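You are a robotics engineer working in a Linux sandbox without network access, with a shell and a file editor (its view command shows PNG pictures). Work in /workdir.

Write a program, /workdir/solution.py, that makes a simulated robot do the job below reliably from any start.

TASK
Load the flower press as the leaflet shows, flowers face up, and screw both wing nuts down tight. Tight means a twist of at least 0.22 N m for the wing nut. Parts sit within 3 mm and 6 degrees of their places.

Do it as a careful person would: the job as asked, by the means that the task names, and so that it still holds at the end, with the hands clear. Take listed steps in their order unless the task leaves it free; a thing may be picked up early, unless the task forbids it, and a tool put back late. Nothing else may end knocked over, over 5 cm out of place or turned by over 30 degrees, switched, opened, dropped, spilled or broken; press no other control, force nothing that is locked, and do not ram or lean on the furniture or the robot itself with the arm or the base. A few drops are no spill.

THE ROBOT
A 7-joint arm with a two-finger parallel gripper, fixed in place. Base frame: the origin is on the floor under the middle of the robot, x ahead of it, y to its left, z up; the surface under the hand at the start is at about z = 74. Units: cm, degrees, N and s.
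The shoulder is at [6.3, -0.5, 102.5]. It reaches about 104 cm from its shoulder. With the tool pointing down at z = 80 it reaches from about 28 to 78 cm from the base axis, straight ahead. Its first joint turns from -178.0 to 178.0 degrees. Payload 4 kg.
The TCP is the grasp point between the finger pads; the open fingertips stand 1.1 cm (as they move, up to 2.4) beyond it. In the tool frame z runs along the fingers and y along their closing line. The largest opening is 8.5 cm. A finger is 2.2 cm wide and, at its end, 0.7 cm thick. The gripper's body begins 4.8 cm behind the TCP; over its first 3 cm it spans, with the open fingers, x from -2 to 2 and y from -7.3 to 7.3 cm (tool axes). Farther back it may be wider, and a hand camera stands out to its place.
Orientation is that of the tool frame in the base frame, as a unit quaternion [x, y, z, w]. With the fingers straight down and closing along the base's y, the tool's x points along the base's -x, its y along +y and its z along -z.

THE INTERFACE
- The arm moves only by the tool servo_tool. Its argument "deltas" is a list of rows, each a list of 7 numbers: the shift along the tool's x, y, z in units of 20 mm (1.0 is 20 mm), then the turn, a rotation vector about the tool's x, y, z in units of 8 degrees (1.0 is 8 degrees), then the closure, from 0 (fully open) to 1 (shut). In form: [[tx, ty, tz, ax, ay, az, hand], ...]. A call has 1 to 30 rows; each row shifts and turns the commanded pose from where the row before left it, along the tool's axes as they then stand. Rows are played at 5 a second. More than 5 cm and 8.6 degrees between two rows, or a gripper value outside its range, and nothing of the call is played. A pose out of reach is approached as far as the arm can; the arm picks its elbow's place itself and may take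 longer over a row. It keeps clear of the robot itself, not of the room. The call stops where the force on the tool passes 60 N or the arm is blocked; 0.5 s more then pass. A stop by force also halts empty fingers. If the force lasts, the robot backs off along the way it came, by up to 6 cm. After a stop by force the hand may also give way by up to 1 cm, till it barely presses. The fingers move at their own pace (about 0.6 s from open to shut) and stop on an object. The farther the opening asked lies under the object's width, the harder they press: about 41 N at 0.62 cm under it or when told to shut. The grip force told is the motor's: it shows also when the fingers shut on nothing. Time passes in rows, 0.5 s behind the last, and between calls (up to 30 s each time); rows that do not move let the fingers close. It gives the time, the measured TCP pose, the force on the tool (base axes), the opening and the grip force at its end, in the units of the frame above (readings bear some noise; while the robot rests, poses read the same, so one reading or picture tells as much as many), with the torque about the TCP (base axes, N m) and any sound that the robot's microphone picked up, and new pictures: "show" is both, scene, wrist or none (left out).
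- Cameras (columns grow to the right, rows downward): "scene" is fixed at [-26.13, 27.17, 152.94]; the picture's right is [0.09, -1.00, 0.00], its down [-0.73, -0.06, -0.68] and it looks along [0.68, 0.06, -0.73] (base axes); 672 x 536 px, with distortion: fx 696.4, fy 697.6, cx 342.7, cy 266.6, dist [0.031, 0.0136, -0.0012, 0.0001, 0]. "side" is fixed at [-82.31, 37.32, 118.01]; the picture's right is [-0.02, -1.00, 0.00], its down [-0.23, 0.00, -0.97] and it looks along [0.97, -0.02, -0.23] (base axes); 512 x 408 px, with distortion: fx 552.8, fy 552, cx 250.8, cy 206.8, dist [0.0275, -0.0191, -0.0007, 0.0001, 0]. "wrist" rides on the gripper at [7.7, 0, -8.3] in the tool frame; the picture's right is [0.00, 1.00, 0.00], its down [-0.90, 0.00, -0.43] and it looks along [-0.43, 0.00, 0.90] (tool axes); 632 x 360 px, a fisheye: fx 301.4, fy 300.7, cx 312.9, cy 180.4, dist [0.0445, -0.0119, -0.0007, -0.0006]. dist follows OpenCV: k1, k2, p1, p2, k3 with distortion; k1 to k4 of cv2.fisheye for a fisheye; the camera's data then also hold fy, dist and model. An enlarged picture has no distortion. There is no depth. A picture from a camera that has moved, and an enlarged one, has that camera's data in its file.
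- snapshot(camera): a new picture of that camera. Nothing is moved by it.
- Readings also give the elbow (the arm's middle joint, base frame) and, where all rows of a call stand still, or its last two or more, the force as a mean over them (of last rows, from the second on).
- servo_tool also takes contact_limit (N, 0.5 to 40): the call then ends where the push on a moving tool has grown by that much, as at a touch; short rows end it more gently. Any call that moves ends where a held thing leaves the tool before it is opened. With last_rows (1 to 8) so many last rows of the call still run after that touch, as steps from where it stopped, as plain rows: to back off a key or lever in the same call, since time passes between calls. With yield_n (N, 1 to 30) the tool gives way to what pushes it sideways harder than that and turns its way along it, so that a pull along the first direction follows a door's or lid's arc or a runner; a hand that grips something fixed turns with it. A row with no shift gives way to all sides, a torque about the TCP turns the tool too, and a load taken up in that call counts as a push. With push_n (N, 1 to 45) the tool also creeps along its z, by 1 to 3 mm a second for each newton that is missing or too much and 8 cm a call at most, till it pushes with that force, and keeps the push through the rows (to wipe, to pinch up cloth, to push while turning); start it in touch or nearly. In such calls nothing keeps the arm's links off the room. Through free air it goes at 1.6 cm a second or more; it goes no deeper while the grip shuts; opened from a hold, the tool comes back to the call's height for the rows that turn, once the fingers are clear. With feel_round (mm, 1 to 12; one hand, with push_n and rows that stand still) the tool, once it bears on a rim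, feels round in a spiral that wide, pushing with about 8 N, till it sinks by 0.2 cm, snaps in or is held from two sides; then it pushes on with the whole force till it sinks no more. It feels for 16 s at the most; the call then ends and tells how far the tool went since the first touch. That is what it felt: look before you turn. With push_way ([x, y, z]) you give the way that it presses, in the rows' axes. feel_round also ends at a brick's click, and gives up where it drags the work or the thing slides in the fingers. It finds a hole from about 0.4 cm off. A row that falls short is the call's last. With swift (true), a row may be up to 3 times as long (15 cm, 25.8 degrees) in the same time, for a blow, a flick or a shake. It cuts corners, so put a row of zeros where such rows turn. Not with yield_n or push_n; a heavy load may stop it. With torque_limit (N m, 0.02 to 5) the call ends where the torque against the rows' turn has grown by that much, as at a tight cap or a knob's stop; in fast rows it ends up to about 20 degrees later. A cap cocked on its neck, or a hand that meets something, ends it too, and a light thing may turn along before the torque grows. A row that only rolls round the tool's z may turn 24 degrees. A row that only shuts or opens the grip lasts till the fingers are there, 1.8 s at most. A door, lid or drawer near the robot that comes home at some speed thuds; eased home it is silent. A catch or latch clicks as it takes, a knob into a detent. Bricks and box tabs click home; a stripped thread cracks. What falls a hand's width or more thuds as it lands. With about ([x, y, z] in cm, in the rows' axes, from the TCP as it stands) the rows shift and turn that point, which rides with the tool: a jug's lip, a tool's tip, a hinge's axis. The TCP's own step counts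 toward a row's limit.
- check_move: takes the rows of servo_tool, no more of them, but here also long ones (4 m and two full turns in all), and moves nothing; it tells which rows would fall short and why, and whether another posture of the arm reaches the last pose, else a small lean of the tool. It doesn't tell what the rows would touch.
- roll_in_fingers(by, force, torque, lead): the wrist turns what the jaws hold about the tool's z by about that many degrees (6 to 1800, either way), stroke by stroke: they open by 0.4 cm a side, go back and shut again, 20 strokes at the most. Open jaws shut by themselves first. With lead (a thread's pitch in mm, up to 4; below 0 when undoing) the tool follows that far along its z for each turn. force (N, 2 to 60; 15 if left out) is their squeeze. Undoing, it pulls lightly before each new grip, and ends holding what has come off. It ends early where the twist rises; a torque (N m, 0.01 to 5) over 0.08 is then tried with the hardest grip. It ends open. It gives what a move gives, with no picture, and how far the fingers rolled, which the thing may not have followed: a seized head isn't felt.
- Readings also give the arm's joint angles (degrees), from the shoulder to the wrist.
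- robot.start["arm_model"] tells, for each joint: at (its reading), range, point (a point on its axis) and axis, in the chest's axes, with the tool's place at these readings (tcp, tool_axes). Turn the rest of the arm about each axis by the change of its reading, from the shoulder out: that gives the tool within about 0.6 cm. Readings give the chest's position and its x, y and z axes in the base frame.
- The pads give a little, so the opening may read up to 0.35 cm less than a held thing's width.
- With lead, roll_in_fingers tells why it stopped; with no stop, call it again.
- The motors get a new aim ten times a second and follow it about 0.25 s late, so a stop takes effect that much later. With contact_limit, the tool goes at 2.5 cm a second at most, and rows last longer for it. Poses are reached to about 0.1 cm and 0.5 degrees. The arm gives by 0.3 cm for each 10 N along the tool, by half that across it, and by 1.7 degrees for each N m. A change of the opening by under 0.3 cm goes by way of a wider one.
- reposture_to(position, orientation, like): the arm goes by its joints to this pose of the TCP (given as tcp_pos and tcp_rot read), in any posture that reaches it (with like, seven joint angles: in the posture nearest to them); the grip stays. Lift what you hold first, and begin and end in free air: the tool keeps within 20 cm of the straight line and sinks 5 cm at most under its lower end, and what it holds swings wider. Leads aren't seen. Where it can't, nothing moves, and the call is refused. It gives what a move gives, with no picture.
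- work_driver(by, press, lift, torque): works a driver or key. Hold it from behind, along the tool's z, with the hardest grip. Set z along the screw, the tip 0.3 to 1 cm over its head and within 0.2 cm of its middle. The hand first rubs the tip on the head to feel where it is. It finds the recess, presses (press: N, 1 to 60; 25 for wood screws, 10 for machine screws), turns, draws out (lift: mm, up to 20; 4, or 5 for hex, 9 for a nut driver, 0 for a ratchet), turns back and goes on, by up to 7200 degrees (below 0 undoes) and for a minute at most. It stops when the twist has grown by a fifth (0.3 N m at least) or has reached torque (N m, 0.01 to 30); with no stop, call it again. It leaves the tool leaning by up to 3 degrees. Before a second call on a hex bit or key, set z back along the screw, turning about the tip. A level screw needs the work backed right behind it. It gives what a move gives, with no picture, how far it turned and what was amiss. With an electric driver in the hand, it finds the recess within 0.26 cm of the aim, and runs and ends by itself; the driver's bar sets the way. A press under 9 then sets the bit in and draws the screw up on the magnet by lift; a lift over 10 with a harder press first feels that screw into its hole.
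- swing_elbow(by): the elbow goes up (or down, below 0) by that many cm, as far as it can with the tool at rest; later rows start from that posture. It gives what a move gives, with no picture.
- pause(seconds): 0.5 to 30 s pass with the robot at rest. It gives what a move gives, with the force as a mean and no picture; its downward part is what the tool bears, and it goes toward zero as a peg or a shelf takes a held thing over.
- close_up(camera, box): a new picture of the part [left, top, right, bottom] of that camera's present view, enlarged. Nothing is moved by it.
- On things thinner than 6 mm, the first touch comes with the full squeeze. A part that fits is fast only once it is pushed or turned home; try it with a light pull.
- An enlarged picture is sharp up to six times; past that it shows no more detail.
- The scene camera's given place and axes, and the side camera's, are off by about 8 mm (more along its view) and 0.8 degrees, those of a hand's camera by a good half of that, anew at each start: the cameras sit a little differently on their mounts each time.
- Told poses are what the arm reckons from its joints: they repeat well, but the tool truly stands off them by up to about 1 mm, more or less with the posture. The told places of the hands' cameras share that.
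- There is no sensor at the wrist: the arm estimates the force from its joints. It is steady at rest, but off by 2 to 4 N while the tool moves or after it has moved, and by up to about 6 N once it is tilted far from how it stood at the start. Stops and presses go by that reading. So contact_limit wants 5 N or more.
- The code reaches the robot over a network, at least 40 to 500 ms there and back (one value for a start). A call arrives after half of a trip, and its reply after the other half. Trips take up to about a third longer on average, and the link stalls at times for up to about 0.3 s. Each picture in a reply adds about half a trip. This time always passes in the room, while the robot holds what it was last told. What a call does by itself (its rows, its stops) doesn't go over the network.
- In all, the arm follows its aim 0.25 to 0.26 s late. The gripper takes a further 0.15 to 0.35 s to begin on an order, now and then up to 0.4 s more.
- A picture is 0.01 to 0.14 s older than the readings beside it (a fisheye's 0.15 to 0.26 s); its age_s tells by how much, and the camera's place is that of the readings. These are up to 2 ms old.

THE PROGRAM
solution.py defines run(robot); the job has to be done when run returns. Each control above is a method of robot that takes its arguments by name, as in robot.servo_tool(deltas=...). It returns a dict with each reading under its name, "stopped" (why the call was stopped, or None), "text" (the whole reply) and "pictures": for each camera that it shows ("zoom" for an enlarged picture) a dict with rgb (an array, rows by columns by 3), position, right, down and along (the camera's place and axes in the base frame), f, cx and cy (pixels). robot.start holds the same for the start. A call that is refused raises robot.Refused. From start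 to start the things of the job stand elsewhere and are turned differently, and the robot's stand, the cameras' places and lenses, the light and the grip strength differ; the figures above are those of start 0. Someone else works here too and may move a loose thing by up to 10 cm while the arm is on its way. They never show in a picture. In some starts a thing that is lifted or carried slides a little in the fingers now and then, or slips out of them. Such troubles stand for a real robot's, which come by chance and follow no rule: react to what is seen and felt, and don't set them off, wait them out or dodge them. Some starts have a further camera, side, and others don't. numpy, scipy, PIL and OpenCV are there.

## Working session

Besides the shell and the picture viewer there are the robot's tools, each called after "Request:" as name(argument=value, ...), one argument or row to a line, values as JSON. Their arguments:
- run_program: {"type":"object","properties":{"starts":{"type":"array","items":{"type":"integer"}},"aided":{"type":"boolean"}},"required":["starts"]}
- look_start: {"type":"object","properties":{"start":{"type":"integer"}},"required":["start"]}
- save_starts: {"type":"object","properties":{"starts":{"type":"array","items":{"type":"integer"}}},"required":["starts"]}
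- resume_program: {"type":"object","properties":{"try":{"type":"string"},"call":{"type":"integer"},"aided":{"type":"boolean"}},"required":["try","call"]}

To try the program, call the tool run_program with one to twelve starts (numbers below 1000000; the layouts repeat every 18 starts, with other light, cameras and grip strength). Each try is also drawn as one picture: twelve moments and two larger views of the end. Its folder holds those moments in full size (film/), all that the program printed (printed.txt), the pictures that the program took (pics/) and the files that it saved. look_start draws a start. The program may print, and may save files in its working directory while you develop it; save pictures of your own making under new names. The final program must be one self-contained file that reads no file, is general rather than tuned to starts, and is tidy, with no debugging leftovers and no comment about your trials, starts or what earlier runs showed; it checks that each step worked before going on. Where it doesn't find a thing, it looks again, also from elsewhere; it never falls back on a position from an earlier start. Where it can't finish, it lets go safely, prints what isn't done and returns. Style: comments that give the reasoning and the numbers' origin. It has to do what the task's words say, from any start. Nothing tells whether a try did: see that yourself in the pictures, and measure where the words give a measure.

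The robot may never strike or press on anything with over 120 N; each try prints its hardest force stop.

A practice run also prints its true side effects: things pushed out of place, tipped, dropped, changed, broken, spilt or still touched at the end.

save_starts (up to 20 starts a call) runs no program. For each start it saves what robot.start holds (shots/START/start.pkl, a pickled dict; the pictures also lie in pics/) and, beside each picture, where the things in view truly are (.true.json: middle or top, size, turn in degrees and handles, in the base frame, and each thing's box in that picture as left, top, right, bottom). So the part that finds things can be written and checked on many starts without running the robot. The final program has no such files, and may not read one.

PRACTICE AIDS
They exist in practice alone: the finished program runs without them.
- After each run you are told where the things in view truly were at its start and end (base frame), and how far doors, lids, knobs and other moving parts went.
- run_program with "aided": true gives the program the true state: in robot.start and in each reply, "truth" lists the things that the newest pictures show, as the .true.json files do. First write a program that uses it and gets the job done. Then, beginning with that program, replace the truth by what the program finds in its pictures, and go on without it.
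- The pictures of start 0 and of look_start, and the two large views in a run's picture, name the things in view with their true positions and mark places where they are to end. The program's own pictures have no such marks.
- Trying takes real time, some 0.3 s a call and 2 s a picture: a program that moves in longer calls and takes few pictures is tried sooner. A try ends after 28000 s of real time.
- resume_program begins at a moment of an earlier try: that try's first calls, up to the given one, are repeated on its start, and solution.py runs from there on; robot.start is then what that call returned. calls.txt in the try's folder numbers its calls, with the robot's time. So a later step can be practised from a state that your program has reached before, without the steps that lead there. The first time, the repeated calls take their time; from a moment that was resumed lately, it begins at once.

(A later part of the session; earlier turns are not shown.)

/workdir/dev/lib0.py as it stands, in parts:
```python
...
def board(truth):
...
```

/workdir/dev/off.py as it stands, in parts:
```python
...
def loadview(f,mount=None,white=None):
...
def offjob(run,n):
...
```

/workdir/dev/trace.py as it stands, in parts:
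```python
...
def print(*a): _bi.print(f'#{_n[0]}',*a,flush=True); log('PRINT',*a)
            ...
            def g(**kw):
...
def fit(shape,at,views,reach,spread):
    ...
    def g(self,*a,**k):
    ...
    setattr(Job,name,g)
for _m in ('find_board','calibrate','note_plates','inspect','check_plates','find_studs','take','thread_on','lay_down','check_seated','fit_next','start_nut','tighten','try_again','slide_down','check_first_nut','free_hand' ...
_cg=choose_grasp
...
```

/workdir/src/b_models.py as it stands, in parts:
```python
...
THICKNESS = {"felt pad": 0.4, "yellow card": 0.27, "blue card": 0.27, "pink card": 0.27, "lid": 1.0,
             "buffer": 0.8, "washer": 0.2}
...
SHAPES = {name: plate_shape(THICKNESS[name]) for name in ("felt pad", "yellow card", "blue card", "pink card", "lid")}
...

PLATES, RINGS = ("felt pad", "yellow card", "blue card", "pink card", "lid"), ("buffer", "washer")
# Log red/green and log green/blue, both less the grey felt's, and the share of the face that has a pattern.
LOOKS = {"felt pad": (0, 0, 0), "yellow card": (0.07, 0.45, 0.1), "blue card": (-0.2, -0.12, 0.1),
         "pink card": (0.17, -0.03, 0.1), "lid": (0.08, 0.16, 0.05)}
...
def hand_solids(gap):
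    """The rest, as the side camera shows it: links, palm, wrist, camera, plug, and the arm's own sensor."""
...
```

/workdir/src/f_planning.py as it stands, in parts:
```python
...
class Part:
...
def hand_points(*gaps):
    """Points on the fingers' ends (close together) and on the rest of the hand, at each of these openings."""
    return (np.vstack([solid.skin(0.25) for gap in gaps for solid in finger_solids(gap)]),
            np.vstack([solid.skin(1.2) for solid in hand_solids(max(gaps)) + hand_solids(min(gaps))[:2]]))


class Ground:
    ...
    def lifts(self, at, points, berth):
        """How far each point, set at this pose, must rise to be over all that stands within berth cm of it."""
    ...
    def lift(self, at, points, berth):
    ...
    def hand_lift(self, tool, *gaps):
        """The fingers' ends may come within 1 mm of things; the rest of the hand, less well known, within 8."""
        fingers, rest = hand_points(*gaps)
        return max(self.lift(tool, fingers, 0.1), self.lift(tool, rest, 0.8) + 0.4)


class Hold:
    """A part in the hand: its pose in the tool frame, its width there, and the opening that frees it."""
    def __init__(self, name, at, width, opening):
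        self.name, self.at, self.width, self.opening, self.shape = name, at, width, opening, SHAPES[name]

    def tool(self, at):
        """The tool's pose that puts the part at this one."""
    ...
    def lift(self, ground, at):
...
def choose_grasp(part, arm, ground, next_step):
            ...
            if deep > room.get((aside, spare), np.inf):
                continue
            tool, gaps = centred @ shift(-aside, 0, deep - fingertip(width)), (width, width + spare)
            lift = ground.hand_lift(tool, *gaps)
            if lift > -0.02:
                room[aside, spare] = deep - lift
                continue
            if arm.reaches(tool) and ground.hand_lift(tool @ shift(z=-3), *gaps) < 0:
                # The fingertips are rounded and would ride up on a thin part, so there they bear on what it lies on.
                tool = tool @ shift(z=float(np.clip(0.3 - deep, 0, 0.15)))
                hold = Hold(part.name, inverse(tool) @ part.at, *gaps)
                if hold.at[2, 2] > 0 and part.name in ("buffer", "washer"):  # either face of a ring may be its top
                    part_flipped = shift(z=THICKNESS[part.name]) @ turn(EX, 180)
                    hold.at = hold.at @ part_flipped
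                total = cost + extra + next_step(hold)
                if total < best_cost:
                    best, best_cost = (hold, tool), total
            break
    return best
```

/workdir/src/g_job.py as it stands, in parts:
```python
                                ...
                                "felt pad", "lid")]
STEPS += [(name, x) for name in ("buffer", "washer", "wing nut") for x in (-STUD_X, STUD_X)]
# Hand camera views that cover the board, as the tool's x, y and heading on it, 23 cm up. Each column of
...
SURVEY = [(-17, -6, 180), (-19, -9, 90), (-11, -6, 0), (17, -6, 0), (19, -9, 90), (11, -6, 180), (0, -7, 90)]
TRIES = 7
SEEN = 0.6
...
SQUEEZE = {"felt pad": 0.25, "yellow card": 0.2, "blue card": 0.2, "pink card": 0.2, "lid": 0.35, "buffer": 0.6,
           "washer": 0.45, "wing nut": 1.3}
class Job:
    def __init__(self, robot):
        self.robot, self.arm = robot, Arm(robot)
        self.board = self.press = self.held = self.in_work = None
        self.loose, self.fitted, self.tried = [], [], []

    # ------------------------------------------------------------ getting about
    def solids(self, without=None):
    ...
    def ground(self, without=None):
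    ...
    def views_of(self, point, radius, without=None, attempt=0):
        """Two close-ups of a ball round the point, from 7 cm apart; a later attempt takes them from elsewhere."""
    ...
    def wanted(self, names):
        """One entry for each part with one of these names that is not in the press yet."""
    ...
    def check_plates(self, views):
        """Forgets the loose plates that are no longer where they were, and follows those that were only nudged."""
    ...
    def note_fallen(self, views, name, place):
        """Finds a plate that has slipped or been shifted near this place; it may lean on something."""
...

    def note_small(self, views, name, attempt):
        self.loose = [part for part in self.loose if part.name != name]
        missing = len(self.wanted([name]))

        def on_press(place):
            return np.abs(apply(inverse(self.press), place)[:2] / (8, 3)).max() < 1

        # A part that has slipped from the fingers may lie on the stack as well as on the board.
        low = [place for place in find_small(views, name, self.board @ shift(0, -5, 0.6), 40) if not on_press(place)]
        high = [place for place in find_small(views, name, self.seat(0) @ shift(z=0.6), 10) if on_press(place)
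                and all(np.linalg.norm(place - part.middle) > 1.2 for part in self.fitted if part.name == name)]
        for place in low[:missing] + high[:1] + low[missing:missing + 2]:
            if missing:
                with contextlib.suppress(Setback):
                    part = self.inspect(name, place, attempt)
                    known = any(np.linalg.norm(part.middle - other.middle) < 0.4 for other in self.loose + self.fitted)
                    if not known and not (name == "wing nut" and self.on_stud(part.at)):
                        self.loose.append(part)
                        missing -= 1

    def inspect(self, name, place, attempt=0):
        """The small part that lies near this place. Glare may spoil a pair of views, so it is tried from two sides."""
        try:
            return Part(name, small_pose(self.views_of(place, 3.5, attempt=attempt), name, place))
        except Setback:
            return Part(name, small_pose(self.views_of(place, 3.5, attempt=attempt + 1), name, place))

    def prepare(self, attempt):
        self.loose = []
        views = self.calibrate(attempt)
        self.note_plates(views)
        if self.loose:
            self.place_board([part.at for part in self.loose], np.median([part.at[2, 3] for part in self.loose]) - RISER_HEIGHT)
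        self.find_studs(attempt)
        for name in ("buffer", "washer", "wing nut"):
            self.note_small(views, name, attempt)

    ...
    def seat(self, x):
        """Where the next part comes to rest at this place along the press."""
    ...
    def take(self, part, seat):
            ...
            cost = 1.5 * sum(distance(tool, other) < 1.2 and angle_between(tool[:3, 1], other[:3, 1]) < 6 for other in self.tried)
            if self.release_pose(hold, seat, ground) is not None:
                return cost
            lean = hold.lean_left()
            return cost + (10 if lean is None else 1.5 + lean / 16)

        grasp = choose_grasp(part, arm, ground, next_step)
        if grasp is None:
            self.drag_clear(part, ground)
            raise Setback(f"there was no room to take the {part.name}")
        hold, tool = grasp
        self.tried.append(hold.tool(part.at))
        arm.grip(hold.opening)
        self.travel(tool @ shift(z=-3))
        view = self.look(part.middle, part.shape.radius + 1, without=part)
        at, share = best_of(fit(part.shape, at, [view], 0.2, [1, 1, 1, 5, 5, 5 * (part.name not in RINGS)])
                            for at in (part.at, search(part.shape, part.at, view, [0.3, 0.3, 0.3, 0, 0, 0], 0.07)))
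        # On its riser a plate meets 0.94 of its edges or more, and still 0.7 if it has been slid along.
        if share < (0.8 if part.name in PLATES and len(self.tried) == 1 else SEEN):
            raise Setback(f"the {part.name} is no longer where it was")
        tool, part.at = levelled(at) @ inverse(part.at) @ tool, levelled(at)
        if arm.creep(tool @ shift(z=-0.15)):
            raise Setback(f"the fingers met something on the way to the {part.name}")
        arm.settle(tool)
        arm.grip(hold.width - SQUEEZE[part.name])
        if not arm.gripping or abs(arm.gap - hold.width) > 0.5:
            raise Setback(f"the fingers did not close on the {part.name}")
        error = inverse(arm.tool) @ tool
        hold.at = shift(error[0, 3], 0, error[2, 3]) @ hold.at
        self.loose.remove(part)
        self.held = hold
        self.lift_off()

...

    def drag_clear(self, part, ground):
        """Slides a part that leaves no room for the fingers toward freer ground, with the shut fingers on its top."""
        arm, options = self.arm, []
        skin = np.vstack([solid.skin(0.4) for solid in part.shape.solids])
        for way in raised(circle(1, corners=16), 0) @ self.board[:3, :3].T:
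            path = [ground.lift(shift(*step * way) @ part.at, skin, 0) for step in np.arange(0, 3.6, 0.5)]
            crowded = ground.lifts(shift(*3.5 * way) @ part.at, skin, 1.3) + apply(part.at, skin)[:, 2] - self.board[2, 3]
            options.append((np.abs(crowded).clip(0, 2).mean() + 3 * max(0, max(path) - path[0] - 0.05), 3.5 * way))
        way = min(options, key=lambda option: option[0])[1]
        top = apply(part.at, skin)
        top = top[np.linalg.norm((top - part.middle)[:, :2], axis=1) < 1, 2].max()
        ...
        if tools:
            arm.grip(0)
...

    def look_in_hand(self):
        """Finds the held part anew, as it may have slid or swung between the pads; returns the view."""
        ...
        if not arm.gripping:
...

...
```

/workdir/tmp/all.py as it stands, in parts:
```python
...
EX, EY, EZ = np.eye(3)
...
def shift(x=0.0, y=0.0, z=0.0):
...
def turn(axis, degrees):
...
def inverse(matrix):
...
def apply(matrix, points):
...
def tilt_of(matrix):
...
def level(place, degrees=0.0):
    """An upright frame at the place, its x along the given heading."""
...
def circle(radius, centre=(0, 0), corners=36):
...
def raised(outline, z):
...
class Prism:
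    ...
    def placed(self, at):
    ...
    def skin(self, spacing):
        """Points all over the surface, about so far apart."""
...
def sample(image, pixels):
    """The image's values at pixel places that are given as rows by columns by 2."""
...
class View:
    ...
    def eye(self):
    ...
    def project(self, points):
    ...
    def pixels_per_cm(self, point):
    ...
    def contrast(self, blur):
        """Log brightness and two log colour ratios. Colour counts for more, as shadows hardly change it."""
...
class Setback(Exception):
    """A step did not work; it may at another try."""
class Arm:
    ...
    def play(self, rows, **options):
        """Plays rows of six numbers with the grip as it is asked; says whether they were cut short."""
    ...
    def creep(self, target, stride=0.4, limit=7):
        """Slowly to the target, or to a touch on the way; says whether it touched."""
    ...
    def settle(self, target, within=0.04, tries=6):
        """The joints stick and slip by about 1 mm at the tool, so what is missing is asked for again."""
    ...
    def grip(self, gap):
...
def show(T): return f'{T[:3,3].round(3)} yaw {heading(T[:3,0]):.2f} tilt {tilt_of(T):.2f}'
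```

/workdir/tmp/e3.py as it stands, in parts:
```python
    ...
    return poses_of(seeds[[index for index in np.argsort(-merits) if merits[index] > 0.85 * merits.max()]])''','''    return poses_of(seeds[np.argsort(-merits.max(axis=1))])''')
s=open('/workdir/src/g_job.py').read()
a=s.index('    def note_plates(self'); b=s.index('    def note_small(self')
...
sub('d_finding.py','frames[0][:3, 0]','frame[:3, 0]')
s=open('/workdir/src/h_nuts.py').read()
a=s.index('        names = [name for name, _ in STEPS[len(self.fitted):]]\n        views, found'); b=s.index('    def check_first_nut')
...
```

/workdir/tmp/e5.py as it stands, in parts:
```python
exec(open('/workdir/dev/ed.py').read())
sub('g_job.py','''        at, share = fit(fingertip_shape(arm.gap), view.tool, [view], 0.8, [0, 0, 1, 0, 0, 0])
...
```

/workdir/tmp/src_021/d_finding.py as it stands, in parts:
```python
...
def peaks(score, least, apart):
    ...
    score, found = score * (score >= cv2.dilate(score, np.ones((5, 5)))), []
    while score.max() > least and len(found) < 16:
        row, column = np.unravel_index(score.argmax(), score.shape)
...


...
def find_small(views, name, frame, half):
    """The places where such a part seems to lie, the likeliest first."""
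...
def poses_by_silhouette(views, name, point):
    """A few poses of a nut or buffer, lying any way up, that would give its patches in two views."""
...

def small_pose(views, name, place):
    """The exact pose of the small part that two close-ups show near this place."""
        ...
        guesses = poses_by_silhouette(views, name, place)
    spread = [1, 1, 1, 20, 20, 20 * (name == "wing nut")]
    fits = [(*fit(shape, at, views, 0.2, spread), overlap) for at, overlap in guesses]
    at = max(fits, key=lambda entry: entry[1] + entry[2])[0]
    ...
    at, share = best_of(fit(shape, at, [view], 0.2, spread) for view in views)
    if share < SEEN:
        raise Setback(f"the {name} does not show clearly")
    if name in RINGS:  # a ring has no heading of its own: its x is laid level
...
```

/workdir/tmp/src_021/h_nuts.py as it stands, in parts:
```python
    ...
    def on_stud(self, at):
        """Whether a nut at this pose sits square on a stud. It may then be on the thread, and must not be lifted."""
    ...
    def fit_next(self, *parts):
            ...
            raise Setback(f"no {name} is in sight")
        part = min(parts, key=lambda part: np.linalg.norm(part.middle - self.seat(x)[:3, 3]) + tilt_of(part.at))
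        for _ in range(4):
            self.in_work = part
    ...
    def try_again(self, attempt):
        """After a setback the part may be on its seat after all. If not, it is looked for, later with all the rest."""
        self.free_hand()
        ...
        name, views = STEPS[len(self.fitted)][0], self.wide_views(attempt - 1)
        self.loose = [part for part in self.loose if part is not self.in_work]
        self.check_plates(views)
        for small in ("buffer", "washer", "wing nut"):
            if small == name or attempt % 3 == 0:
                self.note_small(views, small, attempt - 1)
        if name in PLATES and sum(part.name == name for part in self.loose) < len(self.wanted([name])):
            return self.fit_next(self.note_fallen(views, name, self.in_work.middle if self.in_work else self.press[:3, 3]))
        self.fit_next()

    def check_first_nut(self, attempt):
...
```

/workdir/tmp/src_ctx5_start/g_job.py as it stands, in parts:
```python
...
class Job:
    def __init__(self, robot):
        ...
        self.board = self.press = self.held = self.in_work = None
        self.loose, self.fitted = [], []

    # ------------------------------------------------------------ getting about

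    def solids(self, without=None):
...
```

```bash
cd /workdir; cp -r src tmp/src_ctx6_start; cat dev/ed.py; cat > tmp/e1.py <<'EOF'
exec(open('/workdir/dev/ed.py').read())
import re
F='/workdir/src/f_planning.py'; G='/workdir/src/g_job.py'; D='/workdir/src/d_finding.py'; H='/workdir/src/h_nuts.py'
def sub(f,a,b):
    s=open(f).read(); assert s.count(a)==1,(f,a,s.count(a)); open(f,'w').write(s.replace(a,b))
sub(F,'solid.skin(1.2) for solid in hand_solids(max','solid.skin(1.0) for solid in hand_solids(max')
sub(F,'less well known, within 8."""','less well known, within 4."""')
sub(F,'self.lift(tool, rest, 0.8) + 0.4)','self.lift(tool, rest, 0.4) + 0.4)')
sub(F,'''                # The fingertips are rounded and would ride up on a thin part, so there they bear on what it lies on.
                tool = tool @ shift(z=float(np.clip(0.3 - deep, 0, 0.15)))
                hold = Hold(part.name, inverse(tool) @ part.at, *gaps)
''','''                extra += 0.4 * (ground.hand_lift(tool, width + spare + 1) > 0)  # room behind the fingers is better
                # The fingertips are rounded, so a shallow grip uses up the room that is left under them.
                tool = tool @ shift(z=float(np.clip(0.3 - deep, 0, 0.15)))
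                hold = Hold(part.name, inverse(tool) @ part.at, *gaps)
                hold.pinched = deep < 0.2 and THICKNESS.get(part.name, 1) < 0.3
''')
sub(F,'''        self.name, self.at, self.width, self.opening, self.shape = name, at, width, opening, SHAPES[name]
''','''        self.name, self.at, self.width, self.opening, self.shape = name, at, width, opening, SHAPES[name]
        self.pinched = False  # whether it is thin and has to be pinched up from a flat surface
''')
s=open(G).read(); i=s.index('    def drag_clear'); j=s.index('    def look_in_hand'); open(G,'w').write(s[:i]+s[j:])
sub(G,'''            self.drag_clear(part, ground)
''','')
sub(G,'''        arm.settle(tool)
        arm.grip(hold.width - SQUEEZE[part.name])
''','''        arm.settle(tool @ shift(z=-0.3 * hold.pinched))
        if hold.pinched:  # under 10 N the fingertips ride up on the part's edge, and from 25 N they splay
            arm.play([np.zeros(6)] * 5, push_n=14, push_way=(-arm.tool[2, :3]).tolist())
        arm.grip(hold.width - SQUEEZE[part.name])
''')
sub(G,'if arm.creep(tool @ shift(z=-0.15)):','if arm.creep(tool @ shift(z=-0.15 - 0.2 * hold.pinched)):')
sub(G,'''        self.loose, self.fitted, self.tried = [], [], []
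''','''        self.loose, self.fitted = [], []
        self.lost = []   # parts that have to be found anew, as they were last known
        self.tried = []  # the tool's poses in the tries at the present step
''')
s=open(G).read(); i=s.index('    def note_small'); j=s.index('    def prepare')
open(G,'w').write(s[:i]+'''    def missing(self, name):
        """How many parts of this name are still wanted and not known to lie anywhere."""
        return len(self.wanted([name])) - sum(part.name == name for part in self.loose)

    def note_small(self, views, name, attempt):
        """Looks closely for the missing parts of this name: where they were last, and where the views suggest."""
        def on_press(place):
            return np.abs(apply(inverse(self.press), place)[:2] / (8, 3)).max() < 1

        def is_new(place, apart):
            return all(np.linalg.norm(place - part.middle) > apart for part in self.loose + self.fitted if part.name == name)

        if not self.missing(name):
            return
        last = [part.middle for part in self.lost if part.name == name][::-1][:2]
        last = [place + (self.ground().lift(np.eye(4), [place], 0) + 0.5) * EZ for place in last]
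        # A part that has slipped from the fingers may lie on the stack as well as on the board.
        low = [place for place in find_small(views, name, self.board @ shift(0, -5, 0.6), 40)
               if not on_press(place) and is_new(place, 1.5)]
        high = [place for place in find_small(views, name, self.seat(0) @ shift(z=0.6), 10)
                if on_press(place) and is_new(place, 1.2)]
        for place in last[:self.missing(name)] + low[:self.missing(name)] + high[:1] + low[self.missing(name):][:2] + last[1:]:
            if self.missing(name) and is_new(place, 1):
                with contextlib.suppress(Setback):
                    part = self.inspect(name, place, attempt)
                    if is_new(part.middle, 0.4) and not (name == "wing nut" and self.on_stud(part.at)):
                        self.loose.append(part)

    def inspect(self, name, place, attempt=0):
        """The small part that lies near this place. Glare may spoil a pair of views, so it is tried from two sides."""
        def from_side(side):
            views = self.views_of(place, 3.5, attempt=side)
            if name != "washer":
                return Part(name, best_pose(views, name, poses_by_silhouette(views, name, place)))
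            others = [part.middle for part in self.loose + self.fitted if part.name in RINGS]
            return Part(name, best_pose(views, name, poses_of_washer(views, place, self.ground(), others)))

        try:
            return from_side(attempt)
        except Setback:
            return from_side(attempt + 1)

'''+s[j:])
s=open(D).read(); i=s.index('def small_pose'); j=s.index('    spread = [1, 1, 1, 20, 20, 20 * (name == "wing nut")]')
open(D,'w').write(s[:i]+'''def poses_of_washer(views, place, ground, others):
    """A few poses of a washer, flat or leaning, within 3 cm of this place and not at one of the other places.

    Each pose of a grid is lowered till it rests on the ground, and judged by the edges round its rim and its
    hole and by how grey its face is.
    """
    shape, ticks = SHAPES["washer"], np.arange(-3, 3.1, 0.15)
    spots = raised(np.array(list(itertools.product(ticks, ticks))), 0) + place
    marks = raised(np.vstack([circle(radius, corners=12) for radius in (1.13, 0.78, 0.5, 0.15)]), THICKNESS["washer"])
    underside = raised(np.vstack([circle(radius, corners=8) for radius in (0.9, 0.55)]), 0)
    found = []
    for tilt, way in [(0, 0), *itertools.product((22, 42, 58, 72), range(0, 360, 20))]:
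        attitude = turn(EZ, way) @ turn(EY, tilt)
        feet = (spots[:, None] + apply(attitude, underside)).reshape(-1, 3)
        places = spots + np.outer(ground.lifts(np.eye(4), feet, 0).reshape(len(spots), -1).max(axis=1), EZ)
        merit = 1
        for view in views:
            image = view.contrast(round(0.06 * view.pixels_per_cm(place), 1))
            outside, rim, brim, hole = np.split(sample(image, view.project(places[:, None] + apply(attitude, marks))), 4, axis=1)
            outer, inner, uneven = (np.tanh(np.linalg.norm(step, axis=2) / 0.3).mean(axis=1)
                                    for step in (rim - outside, brim - hole, rim - brim))
            merit = merit * (outer + inner / 2) * (1 - uneven) * np.exp(-np.linalg.norm(rim[..., 1:], axis=2).mean(axis=1))
        for other in others:
            merit[np.linalg.norm(places + apply(attitude, shape.middle) - other, axis=1) < 0.45] = 0
        found.append((shift(*places[merit.argmax()]) @ attitude, np.sqrt(merit.max())))
    return sorted(found, key=lambda entry: -entry[1])[:6]


def best_pose(views, name, guesses):
    """The exact pose of the small part that two close-ups show, from guesses that are (pose, merit)."""
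    shape = SHAPES[name]
'''+s[j:])
sub(D,'fits = [(*fit(shape, at, views, 0.2, spread), overlap) for at, overlap in guesses]','fits = [(*fit(shape, at, views, 0.2, spread), merit) for at, merit in guesses]')
sub(H,'''        self.loose = [part for part in self.loose if part is not self.in_work]
        self.check_plates(views)
        for small in ("buffer", "washer", "wing nut"):
            if small == name or attempt % 3 == 0:
                self.note_small(views, small, attempt - 1)
        if name in PLATES and sum(part.name == name for part in self.loose) < len(self.wanted([name])):
            return self.fit_next(self.note_fallen(views, name, self.in_work.middle if self.in_work else self.press[:3, 3]))
        self.fit_next()
''','''        if attempt % 3 == 0:
            self.lost += [part for part in self.loose if part.name in SMALL and part is not self.in_work]
        if self.in_work and self.in_work not in self.lost:
            self.lost.append(self.in_work)
        self.loose = [part for part in self.loose if part not in self.lost]
        self.check_plates(views)
        for small in SMALL:
            self.note_small(views, small, attempt - 1)
        if name in PLATES and self.missing(name):
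            return self.fit_next(self.note_fallen(views, name, self.in_work.middle if self.in_work else self.press[:3, 3]))
        if self.missing(name) and attempt < 4:  # its twin could get tangled with it
            raise Setback(f"a {name} is not in sight")
        self.fit_next()
''')
sub(H,'''        part = min(parts, key=lambda part: np.linalg.norm(part.middle - self.seat(x)[:3, 3]) + tilt_of(part.at))
''','''
        def rank(part):
            """One that lies in the way at the stud goes first, else a near one that lies level."""
            away = np.linalg.norm((part.middle - self.seat(x)[:3, 3])[:2])
            return away > 4, away + tilt_of(part.at)

        part = min(parts, key=rank)
''')
sub(H,'''The part may be on its seat after all''' if False else 'If not, it is looked for, later with all the rest.','If not, it is looked for, at times with all small parts.')
sub(G,'''        for name in ("buffer", "washer", "wing nut"):
            self.note_small''','''        for name in SMALL:
            self.note_small''')
sub(G,'for name in ("buffer", "washer", "wing nut") for x','for name in SMALL for x')
sub(G,'TRIES = 7','TRIES = 9')
sub('/workdir/src/b_models.py','''PLATES, RINGS = ("felt pad", "yellow card", "blue card", "pink card", "lid"), ("buffer", "washer")
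''','''PLATES, RINGS = ("felt pad", "yellow card", "blue card", "pink card", "lid"), ("buffer", "washer")
SMALL = (*RINGS, "wing nut")
''')
sub('/workdir/dev/trace.py',",'drag_clear')",")")
s=open('/workdir/dev/trace.py').read().replace("small_pose","best_pose"); open('/workdir/dev/trace.py','w').write(s)
EOF
python3 tmp/e1.py; dev/exp.sh
cat > tmp/a3.py <<'EOF'
exec(open('/workdir/dev/off.py').read())
import re,time
for run in sys.argv[1:]:
    lines=open(f'/workdir/runs/{run}/trace.txt').read().split('\n')
    sts=sorted(int(f.split('_')[-1][:-4]) for f in glob.glob(f'/workdir/runs/{run}/state_*'))
    for i,l in enumerate(lines):
        if l.startswith('>> inspect washer'):
            ns=[int(m.group(1)) for x in lines[i+1:i+14] for m in [re.match(r'\s+#(\d+) look',x)] if m][:2]
            J=offjob(run,([s for s in sts if s>ns[0]] or sts[-1:])[0]); J.loose=[p for p in J.loose if p.name!='washer']
            vs=[loadview(f'/workdir/runs/{run}/views/{n:04d}.pkl') for n in ns]
            for v in vs: v.screens+=[s.placed(shift(z=-.1)) for s in J.solids() if (np.linspace(v.point,v.eye,12)@s.normals.T-s.offsets).max(axis=1).min()<3.5]
            t=time.time(); g=poses_of_washer(vs,vs[0].point,J.ground(),[p.middle for p in J.loose+J.fitted if p.name in RINGS]); t=time.time()-t
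            try: at=best_pose(vs,'washer',g); r=show(inverse(J.board)@at)+f" share {max(fit(SHAPES['washer'],at,[v],.1,[1,1,1,5,5,0])[1] for v in vs):.2f}"
            except Setback as e: r='--'
            print(run,ns[0],apply(inverse(J.board),vs[0].point).round(1),f'{g[0][1]:.2f} t{tilt_of(g[0][0]):.0f} {t:.1f}s',r)
EOF
python3 tmp/a3.py 022_start8 022_start12 019_start3 2>&1 | tail -50
```

```text
def sub(f,a,b):
    f='/workdir/src/'+f; s=open(f).read(); assert s.count(a)==1,(f,a,s.count(a)); open(f,'w').write(s.replace(a,b))
022_start8 733 [ 3.1 15.9  0.6] 0.54 t22 0.9s --
022_start8 741 [35.4  5.2  0.6] 0.50 t42 1.0s --
022_start8 804 [-3.2 17.   0.6] 0.51 t42 0.9s --
022_start8 812 [6.  0.2 5.4] 0.38 t22 1.0s --
022_start8 816 [-0.4 16.1  0.6] 0.54 t58 1.0s --
022_start8 824 [35.6  5.1  0.6] 0.47 t42 1.0s --
022_start8 852 [35.8  5.1  0.6] 0.49 t22 1.0s --
022_start8 860 [5.8 0.3 5.4] 0.35 t22 1.0s --
022_start8 864 [ 4.7 15.5  0.6] 0.44 t58 0.9s --
022_start8 872 [ 3.  -9.8  0.6] 0.41 t58 0.9s [ 2.57  -9.971  0.815] yaw -23.76 tilt 61.03 share 0.87
022_start8 900 [-2.4 17.5  0.6] 0.50 t22 0.9s [-0.705 15.884 10.431] yaw -179.99 tilt 78.53 share 1.00
022_start8 908 [5.8 0.2 5.4] 0.33 t22 0.9s --
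022_start8 912 [ 2.3 16.1  0.6] 0.39 t58 0.9s --
022_start8 920 [35.3  5.1  0.6] 0.49 t58 1.0s [36.092  6.032 -0.664] yaw 131.59 tilt 89.95 share 0.57
022_start8 957 [-3.2 17.   0.6] 0.49 t58 0.9s --
022_start8 965 [6.  0.2 5.4] 0.41 t42 1.0s --
022_start8 969 [-0.4 16.1  0.6] 0.47 t42 0.9s --
022_start8 977 [35.6  5.1  0.6] 0.46 t58 1.0s --
022_start8 1005 [35.8  5.   0.6] 0.53 t42 1.0s --
022_start8 1013 [5.8 0.2 5.4] 0.38 t22 1.0s --
022_start8 1017 [ 4.7 15.5  0.6] 0.42 t72 1.0s --
022_start8 1025 [ 3.  -9.8  0.6] 0.45 t58 1.0s [  2.521 -10.056   0.766] yaw -23.78 tilt 61.00 share 0.98
022_start8 1057 [-2.5 17.5  0.6] 0.53 t22 0.9s --
022_start8 1065 [6.  0.2 5.4] 0.35 t22 1.0s --
022_start8 1069 [-0.2 16.9  0.6] 0.42 t42 0.9s --
022_start8 1077 [ 3.1 15.9  0.6] 0.54 t22 0.9s --
022_start12 41 [-2.9 -9.6  0.6] 1.25 t0 1.0s [-2.76  -9.564  0.978] yaw 44.94 tilt 0.00 share 1.00
022_start12 45 [ 2.8 -9.6  0.6] 1.27 t0 1.0s [ 2.835 -9.555  0.968] yaw 44.94 tilt 0.00 share 1.00
022_start12 415 [ 2.9 -9.6  0.6] 1.23 t0 1.1s [ 2.844 -9.54   0.978] yaw 44.94 tilt 0.00 share 1.00
022_start12 419 [-3.1 17.   0.6] 0.54 t42 0.9s --
022_start12 427 [-6.3 -0.2  5.4] 0.42 t58 1.1s [-6.527 -0.511  5.658] yaw -49.37 tilt 56.49 share 1.00
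022_start12 431 [ 2.1 15.7  0.6] 0.50 t72 1.0s --
022_start12 439 [35.5  5.1  0.6] 0.47 t72 1.1s --
022_start12 485 [35.6  5.1  0.6] 0.52 t22 1.1s --
022_start12 493 [ 3.8 15.7  0.6] 0.42 t58 1.1s --
022_start12 501 [-6.9 -0.8  5.4] 1.03 t42 1.1s [-6.813 -0.576  5.518] yaw -52.13 tilt 38.96 share 0.88
022_start12 506 [39.6  0.7  0.6] 0.45 t42 1.1s --
022_start12 514 [-0.4 17.4  0.6] 0.42 t72 0.9s --
022_start12 545 [-2.5 17.4  0.6] 0.48 t42 0.9s --
022_start12 553 [35.2  5.1  0.6] 0.44 t42 1.0s --
022_start12 561 [-6.9 -0.5  5.4] 0.95 t42 1.1s [-6.754 -0.622  5.466] yaw -51.41 tilt 39.01 share 0.88
022_start12 569 [39.3  0.8  0.6] 0.50 t72 1.1s [40.938  1.245  0.036] yaw -42.53 tilt 63.34 share 0.67
022_start12 579 [  4.5 -24.1   0.6] 0.40 t42 1.1s --
022_start12 635 [-3.1 17.   0.6] 0.47 t72 0.9s --
022_start12 643 [39.5  0.8  0.6] 0.45 t58 1.0s --
022_start12 651 [-5.8  0.1  5.4] 0.40 t22 1.0s --
022_start12 655 [ 0.4 16.1  0.6] 0.46 t42 0.9s --
022_start12 663 [ 10.8 -24.1   0.6] 0.39 t72 1.0s --
019_start3 32 [ 2.9 -9.6  0.6] 1.02 t0 1.0s [ 2.865 -9.451  0.981] yaw 45.06 tilt 0.00 share 1.00
019_start3 36 [-2.8 -9.6  0.6] 1.10 t0 1.0s [-2.749 -9.454  0.973] yaw 45.06 tilt 0.00 share 0.98
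```

```bash
cd /workdir; cat > tmp/e2.py <<'EOF'
exec(open('/workdir/dev/ed.py').read())
sub('d_finding.py','''    if share < SEEN:
        raise Setback(f"the {name} does not show clearly")''','''    if share < (0.75 if name == "washer" else SEEN):  # a washer has no colour to vouch for it
        raise Setback(f"the {name} does not show clearly")''')
sub('g_job.py','''        def on_press(place):
            return np.abs(apply(inverse(self.press), place)[:2] / (8, 3)).max() < 1
''','''        def on_press(place):
            return np.abs(apply(inverse(self.press), place)[:2] / (8, 3)).max() < 1

        def on_leaflet(place):
            x, y, _ = apply(inverse(self.board), place)
            return abs(x) < 24 and y > 12.4
''')
sub('g_job.py','if not on_press(place) and is_new(place, 1.5)]','if not on_press(place) and not on_leaflet(place) and is_new(place, 1.5)]')
EOF
python3 tmp/e2.py; grep -n "len(found) < 16" src/d_finding.py; sed -i 's/len(found) < 16/len(found) < 24/' src/d_finding.py
(echo "DROP=RINGS+('wing nut',); UPTO=14; EARLIEST=0.15"; cat dev/inject.py) > tmp/x1.py; dev/exp.sh tmp/x1.py
```

```text
17:    while score.max() > least and len(found) < 16:
```

Request:
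run_program(
  starts=[7,8,9,12],
  aided=true,
)

```text
start 7: the program ran to its end; ended at 1220 s after 653 calls; force stops 0; side effects: none; picture: runs/025_start7/film.png
truly, at the start (base frame, cm): felt pad middle [24.9, 39.0, 76.2], turned -45.0 degrees; yellow flower card middle [62.4, 12.9, 76.1], turned -45.0 degrees; felt pad middle [30.5, 44.7, 76.2], turned -45.0 degrees; blue flower card middle [56.7, 7.2, 76.1], turned -45.0 degrees; felt pad middle [36.2, 50.3, 76.2], turned -45.0 degrees; pink flower card middle [68.0, 18.5, 76.1], turned -45.0 degrees; felt pad middle [41.9, 56.0, 76.2], turned -45.0 degrees; press lid middle [73.7, 24.2, 76.5], turned -45.0 degrees; rubber buffer middle [43.6, 36.3, 75.6], turned -9.0 degrees; washer middle [44.7, 31.0, 76.2], turned 135.0 degrees; rubber buffer middle [46.7, 15.8, 75.6], turned -81.0 degrees; washer middle [48.6, 27.0, 76.2], turned 135.0 degrees; wing nut middle [57.1, 24.3, 76.1], turned -115.0 degrees; wing nut middle [48.1, 8.5, 74.9], turned 149.0 degrees; press base middle [53.4, 35.7, 78.5], turned -45.0 degrees; press board middle [56.9, 39.2, 75.1], turned -45.0 degrees
truly, at the end (base frame, cm): felt pad middle [53.4, 35.7, 78.8], turned -44.0 degrees; yellow flower card middle [53.3, 35.6, 77.1], turned -45.0 degrees; felt pad middle [53.4, 35.6, 78.1], turned -44.0 degrees; blue flower card middle [53.4, 35.7, 77.8], turned -45.0 degrees; felt pad middle [53.3, 35.6, 76.8], turned -45.0 degrees; pink flower card middle [53.4, 35.7, 78.5], turned -44.0 degrees; felt pad middle [53.4, 35.7, 77.5], turned -45.0 degrees; press lid middle [53.5, 35.7, 79.5], turned -45.0 degrees; rubber buffer middle [49.2, 39.9, 80.4], turned -32.0 degrees; washer middle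 [38.7, 39.6, 75.3], turned -173.0 degrees; rubber buffer middle [57.6, 31.5, 80.4], turned -82.0 degrees; washer middle [48.7, 27.0, 76.2], turned 135.0 degrees; wing nut middle [57.1, 24.3, 76.1], turned -115.0 degrees; wing nut middle [48.1, 8.5, 74.9], turned 149.0 degrees; press base middle [53.4, 35.7, 78.5], turned -45.0 degrees; press board middle [56.9, 39.2, 75.1], turned -45.0 degrees
#228 Trying again: the buffer has slipped from the fingers.
#287 Trying again: the arm stopped short (None).
#352 Trying again: the washer has slipped from the fingers.
#393 Trying again: the arm stopped short (stopped in row 4: the held thing left the tool; the commanded pose is now the measured one).
#420 Trying again: the washer is no longer where it was.
#471 Trying again: the washer has slipped from the fingers.
#505 Trying again: the arm stopped short (stopped in row 2: the held thing left the tool; the commanded pose is now the measured one).
#542 Trying again: the arm stopped short (stopped in row 4: the held thing left the tool; the commanded pose is now the measured one).
#589 Trying again: the washer has slipped from the fingers.
#620 Trying again: the arm stopped short (stopped in row 4: the held thing left the tool; the commanded pose is now the measured one).
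#652 STOPPED the arm stopped short (stopped in row 3: the held thing left the tool; the commanded pose is now the measured one) 10
#653 end cpu 177

start 8: the program ran to its end; ended at 1211 s after 629 calls; force stops 0; side effects: none; picture: runs/025_start8/film.png
truly, at the start (base frame, cm): felt pad middle [17.8, 39.0, 76.2], turned -45.0 degrees; yellow flower card middle [55.3, 12.9, 76.1], turned -45.0 degrees; felt pad middle [23.5, 44.7, 76.2], turned -45.0 degrees; blue flower card middle [49.6, 7.2, 76.1], turned -45.0 degrees; felt pad middle [29.1, 50.3, 76.2], turned -45.0 degrees; pink flower card middle [61.0, 18.5, 76.1], turned -45.0 degrees; felt pad middle [34.8, 56.0, 76.2], turned -45.0 degrees; press lid middle [66.6, 24.2, 76.5], turned -45.0 degrees; rubber buffer middle [36.0, 25.7, 75.6], turned 16.0 degrees; washer middle [37.6, 31.0, 76.2], turned 135.0 degrees; rubber buffer middle [48.4, 45.0, 75.6], turned 128.0 degrees; washer middle [41.6, 27.0, 76.2], turned 135.0 degrees; wing nut middle [49.3, 22.6, 76.1], turned 77.0 degrees; wing nut middle [54.0, 26.5, 76.1], turned 11.0 degrees; press base middle [46.3, 35.7, 78.5], turned -45.0 degrees; press board middle [49.9, 39.2, 75.1], turned -45.0 degrees
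truly, at the end (base frame, cm): felt pad middle [46.4, 35.7, 78.8], turned -45.0 degrees; yellow flower card middle [46.4, 35.7, 77.1], turned -45.0 degrees; felt pad middle [46.4, 35.7, 78.1], turned -45.0 degrees; blue flower card middle [46.4, 35.6, 77.8], turned -45.0 degrees; felt pad middle [46.3, 35.7, 76.8], turned -45.0 degrees; pink flower card middle [46.4, 35.7, 78.5], turned -45.0 degrees; felt pad middle [46.4, 35.8, 77.5], turned -45.0 degrees; press lid middle [46.4, 35.7, 79.5], turned -45.0 degrees; rubber buffer middle [50.6, 31.5, 80.4], turned 0.0 degrees; washer middle [38.1, 32.7, 75.3], turned 133.0 degrees; rubber buffer middle [42.2, 39.8, 80.4], turned 104.0 degrees; washer middle [41.6, 27.0, 76.2], turned 135.0 degrees; wing nut middle [49.3, 22.6, 76.1], turned 77.0 degrees; wing nut middle [54.0, 26.5, 76.1], turned 11.0 degrees; press base middle [46.4, 35.7, 78.5], turned -45.0 degrees; press board middle [49.9, 39.2, 75.1], turned -45.0 degrees
#232 Trying again: the arm stopped short (None).
#285 Trying again: the arm stopped short (None).
#342 Trying again: the arm stopped short (None).
#372 Trying again: the fingers did not close on the washer.
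#410 Trying again: the washer has slipped from the fingers.
#453 Trying again: the arm stopped short (stopped in row 2: the held thing left the tool; the commanded pose is now the measured one).
#484 Trying again: the arm stopped short (stopped in row 3: the held thing left the tool; the commanded pose is now the measured one).
#516 Trying again: the washer has slipped from the fingers.
#564 Trying again: the fingers did not close on the washer.
#596 Trying again: the arm stopped short (stopped in row 3: the held thing left the tool; the commanded pose is now the measured one).
#627 STOPPED the fingers did not close on the washer 10
#629 end cpu 167

start 9: the program ran to its end; ended at 1580 s after 668 calls; force stops 0; side effects: none; picture: runs/025_start9/film.png
truly, at the start (base frame, cm): felt pad middle [17.8, 53.2, 76.2], turned -45.0 degrees; yellow flower card middle [55.3, 27.0, 76.1], turned -45.0 degrees; felt pad middle [23.5, 58.8, 76.2], turned -45.0 degrees; blue flower card middle [49.6, 21.4, 76.1], turned -45.0 degrees; felt pad middle [29.1, 64.5, 76.2], turned -45.0 degrees; pink flower card middle [61.0, 32.7, 76.1], turned -45.0 degrees; felt pad middle [34.8, 70.1, 76.2], turned -45.0 degrees; press lid middle [66.6, 38.3, 76.5], turned -45.0 degrees; rubber buffer middle [58.7, 49.6, 75.6], turned 128.0 degrees; washer middle [37.6, 45.1, 76.2], turned 135.0 degrees; rubber buffer middle [26.7, 45.0, 75.6], turned -173.0 degrees; washer middle [41.6, 41.2, 76.2], turned 135.0 degrees; wing nut middle [45.0, 61.7, 76.1], turned -26.0 degrees; wing nut middle [41.2, 35.5, 76.1], turned 169.0 degrees; press base middle [46.3, 49.9, 78.5], turned -45.0 degrees; press board middle [49.9, 53.4, 75.1], turned -45.0 degrees
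truly, at the end (base frame, cm): felt pad middle [46.4, 49.9, 78.8], turned -45.0 degrees; yellow flower card middle [46.3, 49.9, 77.1], turned -45.0 degrees; felt pad middle [46.3, 49.9, 78.1], turned -45.0 degrees; blue flower card middle [46.4, 49.9, 77.8], turned -45.0 degrees; felt pad middle [46.3, 49.9, 76.8], turned -45.0 degrees; pink flower card middle [46.4, 49.9, 78.5], turned -45.0 degrees; felt pad middle [46.4, 49.8, 77.5], turned -45.0 degrees; press lid middle [46.4, 50.0, 79.5], turned -45.0 degrees; rubber buffer middle [42.2, 54.1, 80.4], turned 102.0 degrees; washer middle [43.7, 42.3, 75.3], turned 111.0 degrees; rubber buffer middle [50.5, 45.8, 80.4], turned 164.0 degrees; washer middle [42.1, 54.0, 80.9], turned 120.0 degrees; wing nut middle [45.0, 61.7, 76.1], turned -26.0 degrees; wing nut middle [41.2, 35.5, 76.1], turned 169.0 degrees; press base middle [46.4, 49.9, 78.5], turned -45.0 degrees; press board middle [49.9, 53.4, 75.1], turned -45.0 degrees
#192 Trying again: the lid is no longer where it was.
#241 Trying again: the buffer has slipped from the fingers.
#296 Trying again: the arm stopped short (None).
#351 Trying again: the washer has slipped from the fingers.
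#382 Trying again: the arm stopped short (None).
#443 Trying again: the arm stopped short (stopped in row 3: the held thing left the tool; the commanded pose is now the measured one).
#477 Trying again: the fingers did not close on the washer.
#479 Trying again: the arm stopped short (None).
#520 Trying again: the arm stopped short (None).
#564 Trying again: the fingers did not close on the washer.
#566 Trying again: the arm stopped short (None).
#604 Trying again: the fingers did not close on the washer.
#635 Trying again: the arm stopped short (stopped in row 2: the held thing left the tool; the commanded pose is now the measured one).
#667 STOPPED the washer has slipped from the fingers 11
#668 end cpu 174

start 12: the program ran to its end; ended at 1505 s after 723 calls; force stops 0; side effects: none; picture: runs/025_start12/film.png
truly, at the start (base frame, cm): felt pad middle [14.3, 42.6, 76.2], turned -45.0 degrees; yellow flower card middle [51.8, 16.4, 76.1], turned -45.0 degrees; felt pad middle [19.9, 48.2, 76.2], turned -45.0 degrees; blue flower card middle [46.1, 10.7, 76.1], turned -45.0 degrees; felt pad middle [25.6, 53.9, 76.2], turned -45.0 degrees; pink flower card middle [57.4, 22.1, 76.1], turned -45.0 degrees; felt pad middle [31.3, 59.5, 76.2], turned -45.0 degrees; press lid middle [63.1, 27.7, 76.5], turned -45.0 degrees; rubber buffer middle [33.0, 69.1, 75.6], turned 77.0 degrees; washer middle [34.1, 34.5, 76.2], turned 135.0 degrees; rubber buffer middle [70.2, 32.5, 75.6], turned -132.0 degrees; washer middle [38.0, 30.5, 76.2], turned 135.0 degrees; wing nut middle [49.7, 41.4, 76.1], turned 173.0 degrees; wing nut middle [28.9, 23.4, 76.1], turned -15.0 degrees; press base middle [42.8, 39.2, 78.5], turned -45.0 degrees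; press board middle [46.3, 42.8, 75.1], turned -45.0 degrees
truly, at the end (base frame, cm): felt pad middle [42.7, 39.3, 78.8], turned -45.0 degrees; yellow flower card middle [42.6, 39.3, 77.1], turned -45.0 degrees; felt pad middle [42.7, 39.2, 78.1], turned -45.0 degrees; blue flower card middle [42.7, 39.2, 77.8], turned -45.0 degrees; felt pad middle [42.7, 39.2, 76.8], turned -45.0 degrees; pink flower card middle [42.7, 39.2, 78.5], turned -45.0 degrees; felt pad middle [42.7, 39.2, 77.5], turned -45.0 degrees; press lid middle [42.7, 39.2, 79.5], turned -45.0 degrees; rubber buffer middle [38.6, 43.4, 80.4], turned 125.0 degrees; washer middle [39.7, 30.5, 75.3], turned 53.0 degrees; rubber buffer middle [46.8, 35.1, 80.4], turned -113.0 degrees; washer middle [38.6, 43.4, 80.9], turned 123.0 degrees; wing nut middle [49.7, 41.4, 76.1], turned 173.0 degrees; wing nut middle [28.9, 23.4, 76.1], turned -15.0 degrees; press base middle [42.7, 39.2, 78.5], turned -45.0 degrees; press board middle [46.3, 42.8, 75.1], turned -45.0 degrees
#247 Trying again: the arm stopped short (None).
#310 Trying again: the buffer has slipped from the fingers.
#368 Trying again: the washer has slipped from the fingers.
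#428 Trying again: the fingers did not close on the washer.
#460 Trying again: the washer has slipped from the fingers.
#497 Trying again: the arm stopped short (stopped in row 3: the held thing left the tool; the commanded pose is now the measured one).
#537 Trying again: the arm stopped short (stopped in row 3: the held thing left the tool; the commanded pose is now the measured one).
#576 Trying again: the washer has slipped from the fingers.
#615 Trying again: the arm stopped short (stopped in row 3: the held thing left the tool; the commanded pose is now the measured one).
#655 Trying again: the arm stopped short (stopped in row 4: the held thing left the tool; the commanded pose is now the measured one).
#687 Trying again: the fingers did not close on the washer.
#722 STOPPED the arm stopped short (stopped in row 3: the held thing left the tool; the commanded pose is now the measured one) 11
#723 end cpu 183
```

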